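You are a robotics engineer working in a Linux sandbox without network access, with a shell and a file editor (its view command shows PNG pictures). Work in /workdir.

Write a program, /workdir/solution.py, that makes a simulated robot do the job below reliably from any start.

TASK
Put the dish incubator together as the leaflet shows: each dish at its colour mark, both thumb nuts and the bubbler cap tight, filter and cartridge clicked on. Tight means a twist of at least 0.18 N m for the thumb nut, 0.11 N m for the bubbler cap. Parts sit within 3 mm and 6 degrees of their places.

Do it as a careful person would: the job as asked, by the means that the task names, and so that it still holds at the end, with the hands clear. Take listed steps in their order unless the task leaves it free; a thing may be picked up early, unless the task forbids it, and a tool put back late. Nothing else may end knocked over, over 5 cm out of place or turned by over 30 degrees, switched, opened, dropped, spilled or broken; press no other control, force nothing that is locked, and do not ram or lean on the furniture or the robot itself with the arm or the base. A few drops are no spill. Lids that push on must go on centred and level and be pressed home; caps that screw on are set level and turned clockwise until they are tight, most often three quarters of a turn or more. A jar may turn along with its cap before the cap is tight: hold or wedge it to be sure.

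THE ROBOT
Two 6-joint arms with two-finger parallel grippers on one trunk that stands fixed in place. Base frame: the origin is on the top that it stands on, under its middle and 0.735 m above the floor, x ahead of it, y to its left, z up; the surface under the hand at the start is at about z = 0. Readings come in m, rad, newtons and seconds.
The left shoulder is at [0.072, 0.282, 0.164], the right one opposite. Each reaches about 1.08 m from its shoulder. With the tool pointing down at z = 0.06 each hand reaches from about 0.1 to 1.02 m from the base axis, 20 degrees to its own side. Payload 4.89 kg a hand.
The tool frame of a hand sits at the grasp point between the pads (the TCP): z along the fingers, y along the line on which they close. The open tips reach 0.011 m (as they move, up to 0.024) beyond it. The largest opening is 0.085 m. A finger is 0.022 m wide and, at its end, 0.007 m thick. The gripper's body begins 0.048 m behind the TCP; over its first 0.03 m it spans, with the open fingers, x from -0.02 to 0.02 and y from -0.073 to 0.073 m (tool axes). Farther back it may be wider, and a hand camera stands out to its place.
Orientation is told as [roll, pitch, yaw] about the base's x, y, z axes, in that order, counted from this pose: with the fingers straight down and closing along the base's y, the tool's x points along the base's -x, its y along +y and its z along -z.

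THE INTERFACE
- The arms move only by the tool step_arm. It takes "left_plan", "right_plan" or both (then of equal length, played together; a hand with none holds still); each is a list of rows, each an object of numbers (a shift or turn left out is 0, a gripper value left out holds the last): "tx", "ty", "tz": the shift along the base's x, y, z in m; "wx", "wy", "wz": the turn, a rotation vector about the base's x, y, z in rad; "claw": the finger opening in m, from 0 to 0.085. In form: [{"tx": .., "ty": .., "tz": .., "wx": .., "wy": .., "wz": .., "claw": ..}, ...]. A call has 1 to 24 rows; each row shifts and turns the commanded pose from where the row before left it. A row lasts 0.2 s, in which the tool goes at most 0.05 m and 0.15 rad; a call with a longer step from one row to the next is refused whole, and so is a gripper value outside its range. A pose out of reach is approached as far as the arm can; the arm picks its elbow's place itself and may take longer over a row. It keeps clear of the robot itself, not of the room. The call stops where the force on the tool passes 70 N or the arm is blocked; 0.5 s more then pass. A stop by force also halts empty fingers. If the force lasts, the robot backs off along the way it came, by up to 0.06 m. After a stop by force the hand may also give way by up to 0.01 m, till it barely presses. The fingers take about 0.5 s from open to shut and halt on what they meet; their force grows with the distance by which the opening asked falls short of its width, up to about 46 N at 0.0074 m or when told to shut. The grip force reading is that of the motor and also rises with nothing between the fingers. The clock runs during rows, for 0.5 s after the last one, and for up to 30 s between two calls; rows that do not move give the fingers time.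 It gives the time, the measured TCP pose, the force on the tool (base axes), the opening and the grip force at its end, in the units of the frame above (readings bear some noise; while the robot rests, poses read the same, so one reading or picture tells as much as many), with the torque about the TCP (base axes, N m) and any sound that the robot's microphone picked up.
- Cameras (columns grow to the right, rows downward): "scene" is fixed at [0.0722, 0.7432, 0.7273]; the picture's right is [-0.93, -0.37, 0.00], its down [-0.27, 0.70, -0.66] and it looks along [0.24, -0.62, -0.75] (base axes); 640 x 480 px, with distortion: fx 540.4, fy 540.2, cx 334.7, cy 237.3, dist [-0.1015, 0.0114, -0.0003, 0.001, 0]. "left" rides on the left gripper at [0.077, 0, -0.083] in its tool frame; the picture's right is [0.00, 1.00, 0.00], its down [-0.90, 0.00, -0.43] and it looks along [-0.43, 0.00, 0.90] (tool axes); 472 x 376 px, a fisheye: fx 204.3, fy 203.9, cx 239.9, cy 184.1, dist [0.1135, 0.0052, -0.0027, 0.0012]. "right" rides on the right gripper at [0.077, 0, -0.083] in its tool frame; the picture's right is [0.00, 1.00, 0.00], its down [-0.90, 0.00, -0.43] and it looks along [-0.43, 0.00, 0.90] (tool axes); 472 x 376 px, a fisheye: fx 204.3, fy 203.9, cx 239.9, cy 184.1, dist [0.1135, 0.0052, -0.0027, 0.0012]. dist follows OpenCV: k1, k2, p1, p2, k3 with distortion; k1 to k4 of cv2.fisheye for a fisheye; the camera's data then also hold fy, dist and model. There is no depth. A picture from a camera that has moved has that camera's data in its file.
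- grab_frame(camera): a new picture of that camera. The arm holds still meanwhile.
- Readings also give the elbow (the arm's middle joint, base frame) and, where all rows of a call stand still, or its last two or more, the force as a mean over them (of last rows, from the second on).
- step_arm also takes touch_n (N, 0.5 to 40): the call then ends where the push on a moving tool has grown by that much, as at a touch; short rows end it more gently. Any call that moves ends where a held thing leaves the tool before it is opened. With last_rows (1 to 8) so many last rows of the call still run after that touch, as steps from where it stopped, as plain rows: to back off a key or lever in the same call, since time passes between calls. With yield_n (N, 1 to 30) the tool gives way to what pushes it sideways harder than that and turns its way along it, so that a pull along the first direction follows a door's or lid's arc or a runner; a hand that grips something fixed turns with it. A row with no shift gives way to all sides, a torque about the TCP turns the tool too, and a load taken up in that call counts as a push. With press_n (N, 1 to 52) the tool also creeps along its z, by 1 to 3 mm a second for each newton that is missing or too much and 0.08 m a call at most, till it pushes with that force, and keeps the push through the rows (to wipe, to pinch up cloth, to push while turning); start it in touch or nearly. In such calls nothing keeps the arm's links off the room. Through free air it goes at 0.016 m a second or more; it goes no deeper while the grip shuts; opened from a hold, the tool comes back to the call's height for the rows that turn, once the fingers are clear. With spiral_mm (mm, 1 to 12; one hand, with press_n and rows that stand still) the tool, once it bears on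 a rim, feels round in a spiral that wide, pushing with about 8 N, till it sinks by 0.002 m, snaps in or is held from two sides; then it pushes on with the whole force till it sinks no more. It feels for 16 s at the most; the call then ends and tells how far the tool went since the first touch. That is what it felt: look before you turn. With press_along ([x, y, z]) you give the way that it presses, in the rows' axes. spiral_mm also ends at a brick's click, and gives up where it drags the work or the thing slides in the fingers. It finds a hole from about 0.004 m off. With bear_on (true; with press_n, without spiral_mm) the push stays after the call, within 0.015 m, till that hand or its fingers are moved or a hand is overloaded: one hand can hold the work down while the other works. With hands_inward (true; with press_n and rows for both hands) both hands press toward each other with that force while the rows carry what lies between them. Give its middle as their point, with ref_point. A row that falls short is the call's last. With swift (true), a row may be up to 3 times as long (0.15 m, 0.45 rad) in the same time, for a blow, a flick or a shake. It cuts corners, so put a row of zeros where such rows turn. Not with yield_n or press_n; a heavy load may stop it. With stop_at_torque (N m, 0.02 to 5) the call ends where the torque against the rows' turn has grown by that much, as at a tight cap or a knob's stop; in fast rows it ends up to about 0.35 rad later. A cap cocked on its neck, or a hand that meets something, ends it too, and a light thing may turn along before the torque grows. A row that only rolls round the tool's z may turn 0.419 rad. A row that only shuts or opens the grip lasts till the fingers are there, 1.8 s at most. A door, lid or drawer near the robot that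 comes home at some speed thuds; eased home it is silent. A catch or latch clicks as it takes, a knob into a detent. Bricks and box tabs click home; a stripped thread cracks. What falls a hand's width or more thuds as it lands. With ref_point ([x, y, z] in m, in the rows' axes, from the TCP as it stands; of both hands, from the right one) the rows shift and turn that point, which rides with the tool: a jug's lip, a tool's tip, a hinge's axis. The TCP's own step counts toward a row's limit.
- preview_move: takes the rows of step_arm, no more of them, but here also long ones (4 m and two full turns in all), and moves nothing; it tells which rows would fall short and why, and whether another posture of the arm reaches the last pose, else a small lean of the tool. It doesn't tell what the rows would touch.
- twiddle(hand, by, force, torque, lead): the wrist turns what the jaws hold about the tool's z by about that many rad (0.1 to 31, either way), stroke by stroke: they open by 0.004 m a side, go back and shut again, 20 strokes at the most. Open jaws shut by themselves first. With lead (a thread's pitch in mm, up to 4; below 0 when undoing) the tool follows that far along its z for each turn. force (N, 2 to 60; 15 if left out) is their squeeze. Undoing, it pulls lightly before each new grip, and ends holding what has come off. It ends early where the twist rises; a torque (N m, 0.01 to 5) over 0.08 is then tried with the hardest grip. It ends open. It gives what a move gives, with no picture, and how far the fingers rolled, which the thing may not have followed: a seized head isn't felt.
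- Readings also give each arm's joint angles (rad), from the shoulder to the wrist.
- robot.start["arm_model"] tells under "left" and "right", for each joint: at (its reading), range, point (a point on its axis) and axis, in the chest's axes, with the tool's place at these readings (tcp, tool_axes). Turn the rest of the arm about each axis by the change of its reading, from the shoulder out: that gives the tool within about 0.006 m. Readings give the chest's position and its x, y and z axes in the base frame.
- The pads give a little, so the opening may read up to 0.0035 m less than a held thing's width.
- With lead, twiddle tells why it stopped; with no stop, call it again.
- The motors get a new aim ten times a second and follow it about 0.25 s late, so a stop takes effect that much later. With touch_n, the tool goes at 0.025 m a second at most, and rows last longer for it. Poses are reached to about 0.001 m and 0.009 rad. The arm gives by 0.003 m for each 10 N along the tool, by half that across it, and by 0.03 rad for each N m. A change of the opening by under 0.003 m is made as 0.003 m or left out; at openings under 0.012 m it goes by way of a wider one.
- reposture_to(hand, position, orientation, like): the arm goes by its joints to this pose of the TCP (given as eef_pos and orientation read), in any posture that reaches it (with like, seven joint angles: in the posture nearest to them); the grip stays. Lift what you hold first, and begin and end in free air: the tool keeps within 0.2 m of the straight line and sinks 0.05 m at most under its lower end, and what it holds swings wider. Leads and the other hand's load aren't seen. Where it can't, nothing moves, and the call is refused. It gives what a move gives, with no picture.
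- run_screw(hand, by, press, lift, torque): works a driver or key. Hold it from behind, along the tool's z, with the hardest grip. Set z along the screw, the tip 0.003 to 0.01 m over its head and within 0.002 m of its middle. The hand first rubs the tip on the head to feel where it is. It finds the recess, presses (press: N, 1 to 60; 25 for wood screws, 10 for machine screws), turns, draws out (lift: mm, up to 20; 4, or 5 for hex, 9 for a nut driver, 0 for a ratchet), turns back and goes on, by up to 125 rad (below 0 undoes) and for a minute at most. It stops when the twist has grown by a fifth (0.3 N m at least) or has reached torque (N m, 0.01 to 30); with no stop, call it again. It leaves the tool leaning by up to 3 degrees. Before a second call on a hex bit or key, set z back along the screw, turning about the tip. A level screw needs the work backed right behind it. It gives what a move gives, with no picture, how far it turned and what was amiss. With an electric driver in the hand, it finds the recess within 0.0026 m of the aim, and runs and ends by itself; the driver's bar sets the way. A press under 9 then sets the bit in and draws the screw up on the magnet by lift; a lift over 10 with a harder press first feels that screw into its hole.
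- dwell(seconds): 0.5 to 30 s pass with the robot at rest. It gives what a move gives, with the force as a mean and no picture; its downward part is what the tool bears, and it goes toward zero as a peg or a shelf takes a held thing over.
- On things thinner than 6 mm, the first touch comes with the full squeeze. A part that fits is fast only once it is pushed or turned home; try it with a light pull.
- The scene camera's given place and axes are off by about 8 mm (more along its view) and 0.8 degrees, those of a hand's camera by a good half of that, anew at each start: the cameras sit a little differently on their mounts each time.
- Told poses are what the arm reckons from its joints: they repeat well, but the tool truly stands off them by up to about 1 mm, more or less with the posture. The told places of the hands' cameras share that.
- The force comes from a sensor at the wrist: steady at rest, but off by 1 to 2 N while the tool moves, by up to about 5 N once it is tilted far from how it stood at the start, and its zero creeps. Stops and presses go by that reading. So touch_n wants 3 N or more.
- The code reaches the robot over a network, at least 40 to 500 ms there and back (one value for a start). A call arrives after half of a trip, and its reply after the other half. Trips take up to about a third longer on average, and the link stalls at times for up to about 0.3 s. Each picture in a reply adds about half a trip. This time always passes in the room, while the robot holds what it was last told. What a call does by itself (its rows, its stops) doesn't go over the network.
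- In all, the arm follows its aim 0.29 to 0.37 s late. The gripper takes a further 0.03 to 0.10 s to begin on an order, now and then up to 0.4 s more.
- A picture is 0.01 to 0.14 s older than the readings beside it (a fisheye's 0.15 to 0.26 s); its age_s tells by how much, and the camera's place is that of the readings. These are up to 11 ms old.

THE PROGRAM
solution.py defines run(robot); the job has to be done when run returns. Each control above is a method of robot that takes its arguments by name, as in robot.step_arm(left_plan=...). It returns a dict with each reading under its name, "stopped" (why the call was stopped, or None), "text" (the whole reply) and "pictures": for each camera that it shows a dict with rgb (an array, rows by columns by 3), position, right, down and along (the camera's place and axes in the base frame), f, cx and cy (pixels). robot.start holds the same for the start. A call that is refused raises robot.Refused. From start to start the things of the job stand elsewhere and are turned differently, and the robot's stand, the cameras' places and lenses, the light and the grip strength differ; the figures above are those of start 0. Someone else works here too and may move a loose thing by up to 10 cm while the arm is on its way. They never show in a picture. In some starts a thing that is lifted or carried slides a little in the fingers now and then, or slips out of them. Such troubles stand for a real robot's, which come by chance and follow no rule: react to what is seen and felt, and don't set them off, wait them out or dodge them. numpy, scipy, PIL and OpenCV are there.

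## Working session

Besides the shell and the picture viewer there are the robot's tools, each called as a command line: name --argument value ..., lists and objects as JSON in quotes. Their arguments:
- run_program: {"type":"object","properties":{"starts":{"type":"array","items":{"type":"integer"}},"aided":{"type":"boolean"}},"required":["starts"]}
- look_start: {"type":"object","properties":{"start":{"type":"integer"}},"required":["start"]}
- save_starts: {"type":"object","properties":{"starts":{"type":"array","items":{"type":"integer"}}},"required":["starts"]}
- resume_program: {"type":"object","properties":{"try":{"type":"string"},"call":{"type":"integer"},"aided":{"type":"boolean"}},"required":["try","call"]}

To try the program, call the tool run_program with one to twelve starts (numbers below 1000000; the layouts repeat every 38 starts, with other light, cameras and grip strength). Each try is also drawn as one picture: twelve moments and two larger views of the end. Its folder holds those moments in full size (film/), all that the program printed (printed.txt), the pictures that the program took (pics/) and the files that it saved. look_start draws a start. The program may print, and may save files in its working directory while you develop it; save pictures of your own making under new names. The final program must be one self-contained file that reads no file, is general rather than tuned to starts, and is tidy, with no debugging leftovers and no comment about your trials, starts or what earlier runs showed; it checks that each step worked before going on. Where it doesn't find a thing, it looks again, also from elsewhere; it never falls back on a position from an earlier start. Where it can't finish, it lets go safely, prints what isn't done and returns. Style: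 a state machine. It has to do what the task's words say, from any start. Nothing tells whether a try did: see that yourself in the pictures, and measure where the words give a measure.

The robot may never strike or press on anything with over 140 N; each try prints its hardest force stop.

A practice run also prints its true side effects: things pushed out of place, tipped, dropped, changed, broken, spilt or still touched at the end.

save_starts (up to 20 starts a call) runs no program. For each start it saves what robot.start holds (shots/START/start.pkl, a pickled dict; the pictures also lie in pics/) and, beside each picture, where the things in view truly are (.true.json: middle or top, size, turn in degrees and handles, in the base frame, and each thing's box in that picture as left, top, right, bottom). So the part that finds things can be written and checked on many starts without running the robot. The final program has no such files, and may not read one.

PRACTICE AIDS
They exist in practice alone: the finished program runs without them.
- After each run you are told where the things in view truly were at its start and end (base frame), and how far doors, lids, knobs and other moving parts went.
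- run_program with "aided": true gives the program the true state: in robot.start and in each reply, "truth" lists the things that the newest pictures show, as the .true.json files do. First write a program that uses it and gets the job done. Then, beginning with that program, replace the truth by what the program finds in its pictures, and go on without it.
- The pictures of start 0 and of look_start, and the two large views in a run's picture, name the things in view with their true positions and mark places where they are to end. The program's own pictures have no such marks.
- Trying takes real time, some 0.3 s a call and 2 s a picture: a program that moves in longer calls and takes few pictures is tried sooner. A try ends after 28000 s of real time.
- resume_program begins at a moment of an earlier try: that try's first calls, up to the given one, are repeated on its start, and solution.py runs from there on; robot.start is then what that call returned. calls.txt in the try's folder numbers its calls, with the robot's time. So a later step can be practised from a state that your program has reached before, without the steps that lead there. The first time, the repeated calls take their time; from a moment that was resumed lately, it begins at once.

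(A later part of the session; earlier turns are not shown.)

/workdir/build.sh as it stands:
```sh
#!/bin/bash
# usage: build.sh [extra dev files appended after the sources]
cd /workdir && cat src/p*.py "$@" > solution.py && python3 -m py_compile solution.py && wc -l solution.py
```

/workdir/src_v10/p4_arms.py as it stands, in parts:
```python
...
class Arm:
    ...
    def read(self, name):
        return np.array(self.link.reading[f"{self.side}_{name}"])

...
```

run_program --starts '[218,220,221,222,223,225,226,227,228,229,230,231]' --aided true

```text
start 218: the program ran to its end; ended at 1304 s after 500 calls; force stops 0; side effects: none; picture: runs/050_start218/film.png
truly, at the start (base frame, m): dish plate middle [0.281, 0.209, 0.015], turned -88.0 degrees; dish plate middle [0.265, 0.348, 0.015], turned -110.0 degrees; blue culture dish middle [0.195, -0.235, 0.015], turned -96.0 degrees; red culture dish middle [0.266, -0.178, 0.015], turned -96.0 degrees; green culture dish middle [0.26, -0.242, 0.015], turned -96.0 degrees; yellow culture dish middle [0.202, -0.171, 0.015], turned -96.0 degrees; chamber cover middle [0.422, 0.248, 0.037], turned -96.0 degrees; humidifier bottle middle [0.365, -0.057, 0.042], turned 112.0 degrees; thumb nut middle [0.2, -0.299, 0.016], turned 179.0 degrees; thumb nut middle [0.236, -0.345, 0.015], turned 101.0 degrees; bubbler cap middle [0.389, -0.336, 0.025], turned -157.0 degrees; gas filter middle [0.319, -0.204, 0.024], turned -105.0 degrees; carbon cartridge middle [0.36, -0.264, 0.021], turned 155.0 degrees; incubator leaflet middle [0.603, 0.047, 0.133], turned -96.0 degrees; incubator kit board middle [0.326, 0.007, 0.023], turned -96.0 degrees; incubator base middle [0.255, 0.015, 0.055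], turned -96.0 degrees
truly, at the end (base frame, m): dish plate middle [0.265, 0.11, 0.055], turned -96.0 degrees; dish plate middle [0.256, 0.024, 0.055], turned -95.0 degrees; blue culture dish middle [0.29, 0.107, 0.064], turned -89.0 degrees; red culture dish middle [0.282, 0.022, 0.064], turned 0.0 degrees; green culture dish middle [0.238, 0.113, 0.064], turned -76.0 degrees; yellow culture dish middle [0.229, 0.027, 0.064], turned 158.0 degrees; chamber cover middle [0.26, 0.067, 0.077], turned -96.0 degrees; humidifier bottle middle [0.274, -0.077, 0.082], turned -6.0 degrees; thumb nut middle [0.216, 0.071, 0.093], turned -70.0 degrees; thumb nut middle [0.304, 0.062, 0.093], turned 139.0 degrees; bubbler cap middle [0.274, -0.077, 0.099], turned -166.0 degrees; gas filter middle [0.274, -0.077, 0.137], turned -16.0 degrees; carbon cartridge middle [0.204, -0.078, 0.077], turned 94.0 degrees
cover: the fingers did not close on it
All done.
real 3248 s, calls 500, pictures 71

start 220: the program ran to its end; ended at 1299 s after 490 calls; force stops 0; side effects: none; picture: runs/050_start220/film.png
truly, at the start (base frame, m): dish plate middle [0.232, 0.294, 0.015], turned -84.0 degrees; dish plate middle [0.239, 0.389, 0.015], turned -91.0 degrees; blue culture dish middle [0.235, -0.213, 0.015], turned -68.0 degrees; red culture dish middle [0.29, -0.099, 0.015], turned -87.0 degrees; green culture dish middle [0.293, -0.164, 0.015], turned -87.0 degrees; yellow culture dish middle [0.225, -0.103, 0.015], turned -87.0 degrees; chamber cover middle [0.374, 0.347, 0.037], turned -87.0 degrees; humidifier bottle middle [0.368, 0.22, 0.042], turned -56.0 degrees; thumb nut middle [0.241, -0.269, 0.015], turned -146.0 degrees; thumb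 nut middle [0.308, -0.272, 0.015], turned 15.0 degrees; bubbler cap middle [0.361, -0.246, 0.025], turned 1.0 degrees; gas filter middle [0.36, -0.172, 0.024], turned -160.0 degrees; carbon cartridge middle [0.412, -0.198, 0.021], turned 166.0 degrees; incubator leaflet middle [0.589, 0.067, 0.133], turned -86.0 degrees; incubator kit board middle [0.319, 0.093, 0.023], turned -87.0 degrees
truly, at the end (base frame, m): dish plate middle [0.24, 0.184, 0.055], turned -86.0 degrees; dish plate middle [0.246, 0.099, 0.055], turned 94.0 degrees; blue culture dish middle [0.266, 0.187, 0.064], turned -63.0 degrees; red culture dish middle [0.272, 0.101, 0.064], turned -77.0 degrees; green culture dish middle [0.213, 0.182, 0.064], turned -83.0 degrees; yellow culture dish middle [0.22, 0.098, 0.064], turned 170.0 degrees; chamber cover middle [0.243, 0.14, 0.077], turned 94.0 degrees; humidifier bottle middle [0.282, 0.002, 0.082], turned -177.0 degrees; thumb nut middle [0.287, 0.144, 0.093], turned -123.0 degrees; thumb nut middle [0.199, 0.138, 0.093], turned 20.0 degrees; bubbler cap middle [0.282, 0.002, 0.099], turned -60.0 degrees; gas filter middle [0.282, 0.002, 0.137], turned -79.0 degrees; carbon cartridge middle [0.213, -0.011, 0.077], turned -143.0 degrees
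bottle: it is no longer where it was seen
bottle: it lies otherwise than it seemed
All done.
real 3059 s, calls 490, pictures 73

start 221: the program ran to its end; ended at 1231 s after 429 calls; force stops 0; side effects: none; picture: runs/050_start221/film.png
truly, at the start (base frame, m): dish plate middle [0.283, 0.313, 0.015], turned 128.0 degrees; dish plate middle [0.495, 0.101, 0.015], turned 174.0 degrees; blue culture dish middle [0.224, -0.222, 0.015], turned -98.0 degrees; red culture dish middle [0.306, -0.158, 0.015], turned 104.0 degrees; green culture dish middle [0.289, -0.23, 0.015], turned -98.0 degrees; yellow culture dish middle [0.21, -0.165, 0.015], turned 86.0 degrees; chamber cover middle [0.498, 0.3, 0.037], turned 82.0 degrees; humidifier bottle middle [0.464, -0.093, 0.042], turned -128.0 degrees; thumb nut middle [0.218, -0.306, 0.015], turned -70.0 degrees; thumb nut middle [0.27, -0.31, 0.015], turned -15.0 degrees; bubbler cap middle [0.401, -0.335, 0.025], turned -146.0 degrees; gas filter middle [0.342, -0.268, 0.024], turned -139.0 degrees; carbon cartridge middle [0.451, -0.286, 0.021], turned -147.0 degrees; incubator leaflet middle [0.629, -0.018, 0.133], turned -98.0 degrees; incubator kit board middle [0.362, 0.017, 0.023], turned -98.0 degrees; incubator base middle [0.29, 0.027, 0.055], turned -98.0 degrees
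truly, at the end (base frame, m): dish plate middle [0.302, 0.121, 0.055], turned 82.0 degrees; dish plate middle [0.291, 0.035, 0.055], turned 83.0 degrees; blue culture dish middle [0.328, 0.117, 0.064], turned 19.0 degrees; red culture dish middle [0.317, 0.031, 0.064], turned 78.0 degrees; green culture dish middle [0.276, 0.124, 0.064], turned -88.0 degrees; yellow culture dish middle [0.266, 0.038, 0.064], turned 118.0 degrees; chamber cover middle [0.296, 0.078, 0.077], turned -97.0 degrees; humidifier bottle middle [0.309, -0.066, 0.082], turned -97.0 degrees; thumb nut middle [0.34, 0.073, 0.093], turned -76.0 degrees; thumb nut middle [0.253, 0.084, 0.093], turned 46.0 degrees; bubbler cap middle [0.309, -0.066, 0.099], turned -111.0 degrees; gas filter middle [0.309, -0.066, 0.137], turned -11.0 degrees; carbon cartridge middle [0.238, -0.065, 0.077], turned 134.0 degrees
All done.
real 2825 s, calls 429, pictures 64

start 222: the program ran to its end; ended at 1345 s after 470 calls; force stops 0; side effects: none; picture: runs/050_start222/film.png
truly, at the start (base frame, m): dish plate middle [0.158, 0.038, 0.013], turned -15.0 degrees; dish plate middle [0.192, 0.165, 0.015], turned -29.0 degrees; blue culture dish middle [0.197, -0.468, 0.015], turned 102.0 degrees; red culture dish middle [0.259, -0.397, 0.015], turned -93.0 degrees; green culture dish middle [0.256, -0.462, 0.015], turned -93.0 degrees; yellow culture dish middle [0.194, -0.394, 0.015], turned -93.0 degrees; chamber cover middle [0.389, 0.038, 0.037], turned -93.0 degrees; humidifier bottle middle [0.095, -0.559, 0.018], turned 156.0 degrees; thumb nut middle [0.188, -0.526, 0.015], turned -93.0 degrees; thumb nut middle [0.305, -0.525, 0.015], turned -25.0 degrees; bubbler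 cap middle [0.349, -0.585, 0.025], turned 128.0 degrees; gas filter middle [0.324, -0.465, 0.024], turned -93.0 degrees; carbon cartridge middle [0.418, -0.512, 0.021], turned 32.0 degrees; incubator leaflet middle [0.578, -0.245, 0.133], turned -92.0 degrees; incubator base middle [0.236, -0.205, 0.055], turned -93.0 degrees; incubator kit board middle [0.308, -0.209, 0.023], turned -93.0 degrees
truly, at the end (base frame, m): dish plate middle [0.236, -0.197, 0.055], turned 88.0 degrees; dish plate middle [0.239, -0.111, 0.055], turned 88.0 degrees; blue culture dish middle [0.266, -0.111, 0.064], turned 160.0 degrees; red culture dish middle [0.262, -0.198, 0.064], turned -76.0 degrees; green culture dish middle [0.214, -0.109, 0.064], turned -73.0 degrees; yellow culture dish middle [0.21, -0.195, 0.064], turned -116.0 degrees; chamber cover middle [0.238, -0.154, 0.077], turned -93.0 degrees; humidifier bottle middle [0.262, -0.297, 0.082], turned -2.0 degrees; thumb nut middle [0.194, -0.152, 0.093], turned 110.0 degrees; thumb nut middle [0.282, -0.156, 0.093], turned 18.0 degrees; bubbler cap middle [0.262, -0.297, 0.099], turned -18.0 degrees; gas filter middle [0.262, -0.297, 0.137], turned -22.0 degrees; carbon cartridge middle [0.191, -0.302, 0.077], turned 117.0 degrees
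All done.
real 3154 s, calls 470, pictures 66

start 223: the program ran to its end; ended at 1221 s after 424 calls; force stops 0; side effects: none; picture: runs/050_start223/film.png
truly, at the start (base frame, m): dish plate middle [0.216, 0.216, 0.015], turned 86.0 degrees; dish plate middle [0.272, 0.346, 0.015], turned 12.0 degrees; blue culture dish middle [0.282, -0.251, 0.015], turned -84.0 degrees; red culture dish middle [0.34, -0.18, 0.015], turned -84.0 degrees; green culture dish middle [0.349, -0.265, 0.015], turned -128.0 degrees; yellow culture dish middle [0.276, -0.186, 0.015], turned -84.0 degrees; chamber cover middle [0.422, 0.253, 0.037], turned 94.0 degrees; humidifier bottle middle [0.275, -0.37, 0.042], turned 44.0 degrees; thumb nut middle [0.289, -0.317, 0.015], turned -84.0 degrees; thumb nut middle [0.333, -0.33, 0.015], turned -77.0 degrees; bubbler cap middle [0.435, -0.326, 0.025], turned -59.0 degrees; gas filter middle [0.415, -0.197, 0.024], turned -169.0 degrees; carbon cartridge middle [0.52, -0.182, 0.021], turned -84.0 degrees; incubator leaflet middle [0.629, 0.041, 0.133], turned -84.0 degrees; incubator kit board middle [0.361, 0.014, 0.023], turned -84.0 degrees; incubator base middle [0.29, 0.006, 0.055], turned -84.0 degrees
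truly, at the end (base frame, m): dish plate middle [0.279, 0.101, 0.055], turned 96.0 degrees; dish plate middle [0.287, 0.015, 0.055], turned -84.0 degrees; blue culture dish middle [0.306, 0.104, 0.064], turned 61.0 degrees; red culture dish middle [0.313, 0.017, 0.064], turned 1.0 degrees; green culture dish middle [0.253, 0.097, 0.064], turned -46.0 degrees; yellow culture dish middle [0.262, 0.012, 0.064], turned 166.0 degrees; chamber cover middle [0.284, 0.057, 0.077], turned 96.0 degrees; humidifier bottle middle [0.329, -0.081, 0.082], turned 6.0 degrees; thumb nut middle [0.327, 0.062, 0.093], turned 7.0 degrees; thumb nut middle [0.24, 0.053, 0.093], turned -92.0 degrees; bubbler cap middle [0.329, -0.081, 0.099], turned -108.0 degrees; gas filter middle [0.329, -0.081, 0.137], turned 171.0 degrees; carbon cartridge middle [0.26, -0.096, 0.077], turned -172.0 degrees
All done.
real 2933 s, calls 424, pictures 64

start 225: the program ran to its end; ended at 1275 s after 488 calls; force stops 0; side effects: none; picture: runs/050_start225/film.png
truly, at the start (base frame, m): dish plate middle [0.405, 0.068, 0.015], turned 132.0 degrees; dish plate middle [0.22, 0.228, 0.015], turned -144.0 degrees; blue culture dish middle [0.241, -0.29, 0.015], turned -84.0 degrees; red culture dish middle [0.299, -0.219, 0.015], turned -84.0 degrees; green culture dish middle [0.317, -0.324, 0.015], turned -132.0 degrees; yellow culture dish middle [0.234, -0.226, 0.015], turned -84.0 degrees; chamber cover middle [0.366, 0.229, 0.037], turned -84.0 degrees; humidifier bottle middle [0.557, -0.327, 0.018], turned -73.0 degrees; thumb nut middle [0.249, -0.401, 0.015], turned -179.0 degrees; thumb nut middle [0.339, -0.382, 0.015], turned 94.0 degrees; bubbler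 cap middle [0.411, -0.339, 0.043], turned -84.0 degrees; gas filter middle [0.378, -0.293, 0.024], turned 77.0 degrees; carbon cartridge middle [0.482, -0.239, 0.021], turned -107.0 degrees; incubator leaflet middle [0.589, 0.0, 0.133], turned -84.0 degrees; incubator kit board middle [0.32, -0.026, 0.023], turned -84.0 degrees; incubator base middle [0.249, -0.033, 0.055], turned -84.0 degrees
truly, at the end (base frame, m): dish plate middle [0.248, -0.024, 0.055], turned 96.0 degrees; dish plate middle [0.239, 0.061, 0.055], turned 95.0 degrees; blue culture dish middle [0.266, 0.064, 0.064], turned -56.0 degrees; red culture dish middle [0.273, -0.02, 0.064], turned -3.0 degrees; green culture dish middle [0.213, 0.06, 0.064], turned -171.0 degrees; yellow culture dish middle [0.222, -0.027, 0.064], turned 173.0 degrees; chamber cover middle [0.243, 0.018, 0.077], turned -84.0 degrees; humidifier bottle middle [0.287, -0.12, 0.082], turned 6.0 degrees; thumb nut middle [0.287, 0.023, 0.093], turned 118.0 degrees; thumb nut middle [0.199, 0.014, 0.093], turned 139.0 degrees; bubbler cap middle [0.287, -0.12, 0.099], turned 44.0 degrees; gas filter middle [0.287, -0.12, 0.137], turned -179.0 degrees; carbon cartridge middle [0.219, -0.135, 0.077], turned 93.0 degrees
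cartridge: the right hand did not get where it was sent: stopped in row 5 (right hand): the held thing left the tool; the commanded pose is now the measured one
cartridge: the right hand did not get where it was sent: stopped in row 6 (right hand): the held thing left the tool; the commanded pose is now the measured one
All done.
real 3174 s, calls 488, pictures 70

start 226: the program ran to its end; ended at 1158 s after 455 calls; force stops 0; side effects: none; picture: runs/050_start226/film.png
truly, at the start (base frame, m): dish plate middle [0.199, 0.219, 0.015], turned 89.0 degrees; dish plate middle [0.24, 0.34, 0.015], turned 177.0 degrees; blue culture dish middle [0.258, -0.231, 0.015], turned -85.0 degrees; red culture dish middle [0.317, -0.16, 0.015], turned -85.0 degrees; green culture dish middle [0.322, -0.225, 0.015], turned -85.0 degrees; yellow culture dish middle [0.252, -0.166, 0.015], turned -85.0 degrees; chamber cover middle [0.388, 0.288, 0.037], turned -85.0 degrees; humidifier bottle middle [0.435, -0.048, 0.042], turned -84.0 degrees; thumb nut middle [0.252, -0.286, 0.015], turned 33.0 degrees; thumb nut middle [0.319, -0.311, 0.015], turned -137.0 degrees; bubbler cap middle [0.386, -0.331, 0.025], turned 112.0 degrees; gas filter middle [0.39, -0.219, 0.024], turned -85.0 degrees; carbon cartridge middle [0.508, -0.238, 0.021], turned -98.0 degrees; incubator leaflet middle [0.609, 0.056, 0.133], turned -85.0 degrees; incubator kit board middle [0.34, 0.032, 0.023], turned -85.0 degrees; incubator base middle [0.268, 0.026, 0.055], turned -85.0 degrees
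truly, at the end (base frame, m): dish plate middle [0.259, 0.12, 0.055], turned -85.0 degrees; dish plate middle [0.267, 0.035, 0.055], turned 94.0 degrees; blue culture dish middle [0.285, 0.122, 0.064], turned -61.0 degrees; red culture dish middle [0.294, 0.036, 0.064], turned 18.0 degrees; green culture dish middle [0.234, 0.117, 0.064], turned -66.0 degrees; yellow culture dish middle [0.242, 0.033, 0.064], turned 180.0 degrees; chamber cover middle [0.264, 0.078, 0.077], turned -85.0 degrees; humidifier bottle middle [0.306, -0.062, 0.082], turned -85.0 degrees; thumb nut middle [0.22, 0.074, 0.093], turned 37.0 degrees; thumb nut middle [0.307, 0.082, 0.093], turned 163.0 degrees; bubbler cap middle [0.306, -0.062, 0.099], turned -80.0 degrees; gas filter middle [0.306, -0.062, 0.137], turned -49.0 degrees; carbon cartridge middle [0.237, -0.075, 0.077], turned -176.0 degrees
thumb nut: it is no longer where it was seen
All done.
real 2735 s, calls 455, pictures 70

start 227: the program ran to its end; ended at 1377 s after 452 calls; force stops 0; side effects: none; picture: runs/050_start227/film.png
truly, at the start (base frame, m): dish plate middle [0.314, 0.256, 0.015], turned -93.0 degrees; dish plate middle [0.317, 0.417, 0.015], turned -97.0 degrees; blue culture dish middle [0.233, -0.198, 0.015], turned -96.0 degrees; red culture dish middle [0.305, -0.14, 0.015], turned -96.0 degrees; green culture dish middle [0.298, -0.205, 0.015], turned -96.0 degrees; yellow culture dish middle [0.241, -0.133, 0.015], turned -96.0 degrees; chamber cover middle [0.504, 0.337, 0.037], turned -12.0 degrees; humidifier bottle middle [0.463, -0.136, 0.042], turned -66.0 degrees; thumb nut middle [0.226, -0.264, 0.015], turned -96.0 degrees; thumb nut middle [0.345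, -0.3, 0.015], turned -64.0 degrees; bubbler cap middle [0.429, -0.32, 0.025], turned 37.0 degrees; gas filter middle [0.391, -0.246, 0.024], turned 39.0 degrees; carbon cartridge middle [0.485, -0.221, 0.021], turned -163.0 degrees; incubator leaflet middle [0.634, 0.014, 0.133], turned -96.0 degrees; incubator kit board middle [0.366, 0.044, 0.023], turned -96.0 degrees; incubator base middle [0.294, 0.052, 0.055], turned -96.0 degrees
truly, at the end (base frame, m): dish plate middle [0.304, 0.146, 0.055], turned -96.0 degrees; dish plate middle [0.294, 0.061, 0.055], turned -96.0 degrees; blue culture dish middle [0.329, 0.142, 0.064], turned -79.0 degrees; red culture dish middle [0.32, 0.059, 0.064], turned -98.0 degrees; green culture dish middle [0.279, 0.149, 0.064], turned -155.0 degrees; yellow culture dish middle [0.268, 0.063, 0.064], turned 170.0 degrees; chamber cover middle [0.3, 0.104, 0.077], turned -96.0 degrees; humidifier bottle middle [0.315, -0.042, 0.082], turned -6.0 degrees; thumb nut middle [0.343, 0.099, 0.093], turned -81.0 degrees; thumb nut middle [0.256, 0.108, 0.093], turned -62.0 degrees; bubbler cap middle [0.315, -0.042, 0.099], turned -43.0 degrees; gas filter middle [0.315, -0.042, 0.137], turned -4.0 degrees; carbon cartridge middle [0.243, -0.041, 0.077], turned 115.0 degrees
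green dish: the fingers did not close on it
All done.
real 3393 s, calls 452, pictures 67

start 228: the program ran to its end; ended at 1265 s after 458 calls; force stops 0; side effects: none; picture: runs/050_start228/film.png
truly, at the start (base frame, m): dish plate middle [0.219, 0.294, 0.015], turned 157.0 degrees; dish plate middle [0.256, 0.41, 0.015], turned 101.0 degrees; blue culture dish middle [0.263, -0.174, 0.015], turned -86.0 degrees; red culture dish middle [0.323, -0.105, 0.015], turned -86.0 degrees; green culture dish middle [0.327, -0.169, 0.015], turned -86.0 degrees; yellow culture dish middle [0.258, -0.109, 0.015], turned -86.0 degrees; chamber cover middle [0.4, 0.342, 0.037], turned -86.0 degrees; humidifier bottle middle [0.405, 0.18, 0.042], turned 88.0 degrees; thumb nut middle [0.268, -0.241, 0.015], turned -86.0 degrees; thumb nut middle [0.313, -0.256, 0.015], turned 166.0 degrees; bubbler cap middle [0.454, -0.237, 0.025], turned 28.0 degrees; gas filter middle [0.382, -0.18, 0.024], turned -95.0 degrees; carbon cartridge middle [0.514, -0.15, 0.021], turned 64.0 degrees; incubator leaflet middle [0.618, 0.108, 0.133], turned -86.0 degrees; incubator kit board middle [0.349, 0.088, 0.023], turned -86.0 degrees
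truly, at the end (base frame, m): dish plate middle [0.269, 0.177, 0.055], turned 95.0 degrees; dish plate middle [0.276, 0.091, 0.055], turned -86.0 degrees; blue culture dish middle [0.295, 0.178, 0.064], turned -29.0 degrees; red culture dish middle [0.303, 0.093, 0.064], turned -83.0 degrees; green culture dish middle [0.244, 0.175, 0.064], turned -63.0 degrees; yellow culture dish middle [0.251, 0.088, 0.064], turned 179.0 degrees; chamber cover middle [0.273, 0.134, 0.077], turned 94.0 degrees; humidifier bottle middle [0.314, -0.004, 0.082], turned 5.0 degrees; thumb nut middle [0.317, 0.138, 0.093], turned -64.0 degrees; thumb nut middle [0.229, 0.131, 0.093], turned 147.0 degrees; bubbler cap middle [0.314, -0.004, 0.099], turned -32.0 degrees; gas filter middle [0.314, -0.004, 0.137], turned -112.0 degrees; carbon cartridge middle [0.245, -0.018, 0.077], turned -140.0 degrees
All done.
real 2965 s, calls 458, pictures 66

start 229: the program ran to its end; ended at 1221 s after 436 calls; force stops 0; side effects: none; picture: runs/050_start229/film.png
truly, at the start (base frame, m): dish plate middle [0.237, 0.087, 0.015], turned 99.0 degrees; dish plate middle [0.182, 0.2, 0.015], turned -171.0 degrees; blue culture dish middle [0.272, -0.387, 0.015], turned -81.0 degrees; red culture dish middle [0.344, -0.307, 0.015], turned 102.0 degrees; green culture dish middle [0.354, -0.412, 0.015], turned 92.0 degrees; yellow culture dish middle [0.262, -0.322, 0.015], turned -81.0 degrees; chamber cover middle [0.365, 0.14, 0.037], turned -81.0 degrees; humidifier bottle middle [0.371, -0.046, 0.042], turned -11.0 degrees; thumb nut middle [0.283, -0.453, 0.015], turned -81.0 degrees; thumb nut middle [0.372, -0.46, 0.015], turned -163.0 degrees; bubbler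 cap middle [0.506, -0.555, 0.017], turned 103.0 degrees; gas filter middle [0.417, -0.367, 0.024], turned 42.0 degrees; carbon cartridge middle [0.586, -0.318, 0.013], turned -128.0 degrees; incubator leaflet middle [0.601, -0.076, 0.133], turned -81.0 degrees; incubator base middle [0.264, -0.13, 0.055], turned -81.0 degrees; incubator kit board middle [0.335, -0.118, 0.023], turned -81.0 degrees
truly, at the end (base frame, m): dish plate middle [0.247, -0.036, 0.055], turned 100.0 degrees; dish plate middle [0.262, -0.121, 0.055], turned 100.0 degrees; blue culture dish middle [0.271, -0.032, 0.064], turned -45.0 degrees; red culture dish middle [0.287, -0.116, 0.064], turned -150.0 degrees; green culture dish middle [0.221, -0.04, 0.064], turned -135.0 degrees; yellow culture dish middle [0.236, -0.125, 0.064], turned -24.0 degrees; chamber cover middle [0.254, -0.079, 0.077], turned -81.0 degrees; humidifier bottle middle [0.308, -0.213, 0.082], turned 10.0 degrees; thumb nut middle [0.298, -0.071, 0.093], turned -52.0 degrees; thumb nut middle [0.211, -0.086, 0.093], turned -119.0 degrees; bubbler cap middle [0.308, -0.213, 0.099], turned 147.0 degrees; gas filter middle [0.308, -0.213, 0.137], turned 91.0 degrees; carbon cartridge middle [0.241, -0.232, 0.078], turned -141.0 degrees
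All done.
real 2994 s, calls 436, pictures 64

start 230: the program ran to its end; ended at 1089 s after 419 calls; force stops 0; side effects: none; picture: runs/050_start230/film.png
truly, at the start (base frame, m): dish plate middle [0.41, 0.122, 0.015], turned 99.0 degrees; dish plate middle [0.262, 0.384, 0.015], turned 43.0 degrees; blue culture dish middle [0.222, -0.224, 0.015], turned -90.0 degrees; red culture dish middle [0.288, -0.159, 0.015], turned -90.0 degrees; green culture dish middle [0.287, -0.224, 0.015], turned -90.0 degrees; yellow culture dish middle [0.223, -0.159, 0.015], turned -90.0 degrees; chamber cover middle [0.424, 0.373, 0.037], turned 107.0 degrees; humidifier bottle middle [0.431, -0.062, 0.042], turned -37.0 degrees; thumb nut middle [0.205, -0.273, 0.015], turned 88.0 degrees; thumb nut middle [0.301, -0.301, 0.015], turned 35.0 degrees; bubbler cap middle [0.39, -0.318, 0.025], turned -56.0 degrees; gas filter middle [0.355, -0.225, 0.024], turned -90.0 degrees; carbon cartridge middle [0.451, -0.203, 0.021], turned -87.0 degrees; incubator leaflet middle [0.599, 0.028, 0.133], turned -90.0 degrees; incubator kit board middle [0.329, 0.03, 0.023], turned -90.0 degrees; incubator base middle [0.257, 0.031, 0.055], turned -90.0 degrees
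truly, at the end (base frame, m): dish plate middle [0.257, 0.041, 0.055], turned 90.0 degrees; dish plate middle [0.256, 0.126, 0.055], turned 90.0 degrees; blue culture dish middle [0.283, 0.126, 0.064], turned -44.0 degrees; red culture dish middle [0.283, 0.042, 0.064], turned -94.0 degrees; green culture dish middle [0.23, 0.126, 0.064], turned -74.0 degrees; yellow culture dish middle [0.231, 0.041, 0.064], turned 166.0 degrees; chamber cover middle [0.257, 0.083, 0.077], turned 90.0 degrees; humidifier bottle middle [0.287, -0.058, 0.082], turned -90.0 degrees; thumb nut middle [0.301, 0.083, 0.093], turned 105.0 degrees; thumb nut middle [0.213, 0.083, 0.093], turned 84.0 degrees; bubbler cap middle [0.287, -0.058, 0.099], turned -62.0 degrees; gas filter middle [0.287, -0.058, 0.137], turned -52.0 degrees; carbon cartridge middle [0.216, -0.067, 0.077], turned -59.0 degrees
All done.
real 2498 s, calls 419, pictures 64

start 231: the program ran to its end; ended at 1119 s after 439 calls; force stops 0; side effects: none; picture: runs/050_start231/film.png
truly, at the start (base frame, m): dish plate middle [0.204, 0.154, 0.015], turned -75.0 degrees; dish plate middle [0.181, 0.285, 0.015], turned -94.0 degrees; blue culture dish middle [0.259, -0.317, 0.015], turned 69.0 degrees; red culture dish middle [0.373, -0.216, 0.015], turned 127.0 degrees; green culture dish middle [0.335, -0.288, 0.015], turned -78.0 degrees; yellow culture dish middle [0.287, -0.237, 0.015], turned 122.0 degrees; chamber cover middle [0.336, 0.229, 0.037], turned -78.0 degrees; humidifier bottle middle [0.362, 0.061, 0.042], turned -132.0 degrees; thumb nut middle [0.276, -0.402, 0.015], turned -72.0 degrees; thumb nut middle [0.372, -0.371, 0.015], turned 159.0 degrees; bubbler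 cap middle [0.503, -0.338, 0.025], turned 113.0 degrees; gas filter middle [0.414, -0.305, 0.024], turned 93.0 degrees; carbon cartridge middle [0.477, -0.229, 0.021], turned -79.0 degrees; incubator leaflet middle [0.584, 0.027, 0.133], turned -78.0 degrees; incubator kit board middle [0.32, -0.03, 0.023], turned -78.0 degrees; incubator base middle [0.25, -0.046, 0.055], turned -78.0 degrees
truly, at the end (base frame, m): dish plate middle [0.229, 0.047, 0.055], turned -78.0 degrees; dish plate middle [0.248, -0.037, 0.055], turned 103.0 degrees; blue culture dish middle [0.255, 0.052, 0.064], turned 100.0 degrees; red culture dish middle [0.273, -0.031, 0.064], turned -159.0 degrees; green culture dish middle [0.205, 0.041, 0.064], turned -23.0 degrees; yellow culture dish middle [0.223, -0.043, 0.064], turned 153.0 degrees; chamber cover middle [0.238, 0.004, 0.077], turned -78.0 degrees; humidifier bottle middle [0.299, -0.128, 0.082], turned -168.0 degrees; thumb nut middle [0.281, 0.014, 0.093], turned -93.0 degrees; thumb nut middle [0.195, -0.005, 0.093], turned -144.0 degrees; bubbler cap middle [0.299, -0.128, 0.099], turned 138.0 degrees; gas filter middle [0.299, -0.128, 0.137], turned 167.0 degrees; carbon cartridge middle [0.232, -0.15, 0.077], turned 175.0 degrees
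All done.
real 2662 s, calls 439, pictures 66
```

```bash
cd /workdir && ./build.sh && wc -l solution.py && python3 -c "import ast;ast.parse(open('solution.py').read())" && grep -n -i -E "truth|open\(|pickle|debug|\.save|imwrite|TODO|start [0-9]|trial|import " solution.py; grep -n "print(" solution.py
```

```text
2265 solution.py
2265 solution.py
7:import collections
8:import contextlib
9:import copy
10:import functools
11:import itertools
12:from dataclasses import dataclass
14:import cv2
15:import numpy as np
16:from scipy.optimize import linprog
17:from scipy.spatial.transform import Rotation
1626:            trials = [(item.part, item.part.heart, view.project(item.key), [item.pose]) for item in leads]
1627:            trials += [(part, solid.paint, pixel, list(self.guesses(view, part, solid, pixel, tips)))
1632:                      for part, paint, pixel, guesses in trials]
1820:                print(f"{self.step.part.name if self.step else 'survey'}: {trouble}")
2261:        print("Not done: " + ", ".join(undone) if undone else "All done.")
```

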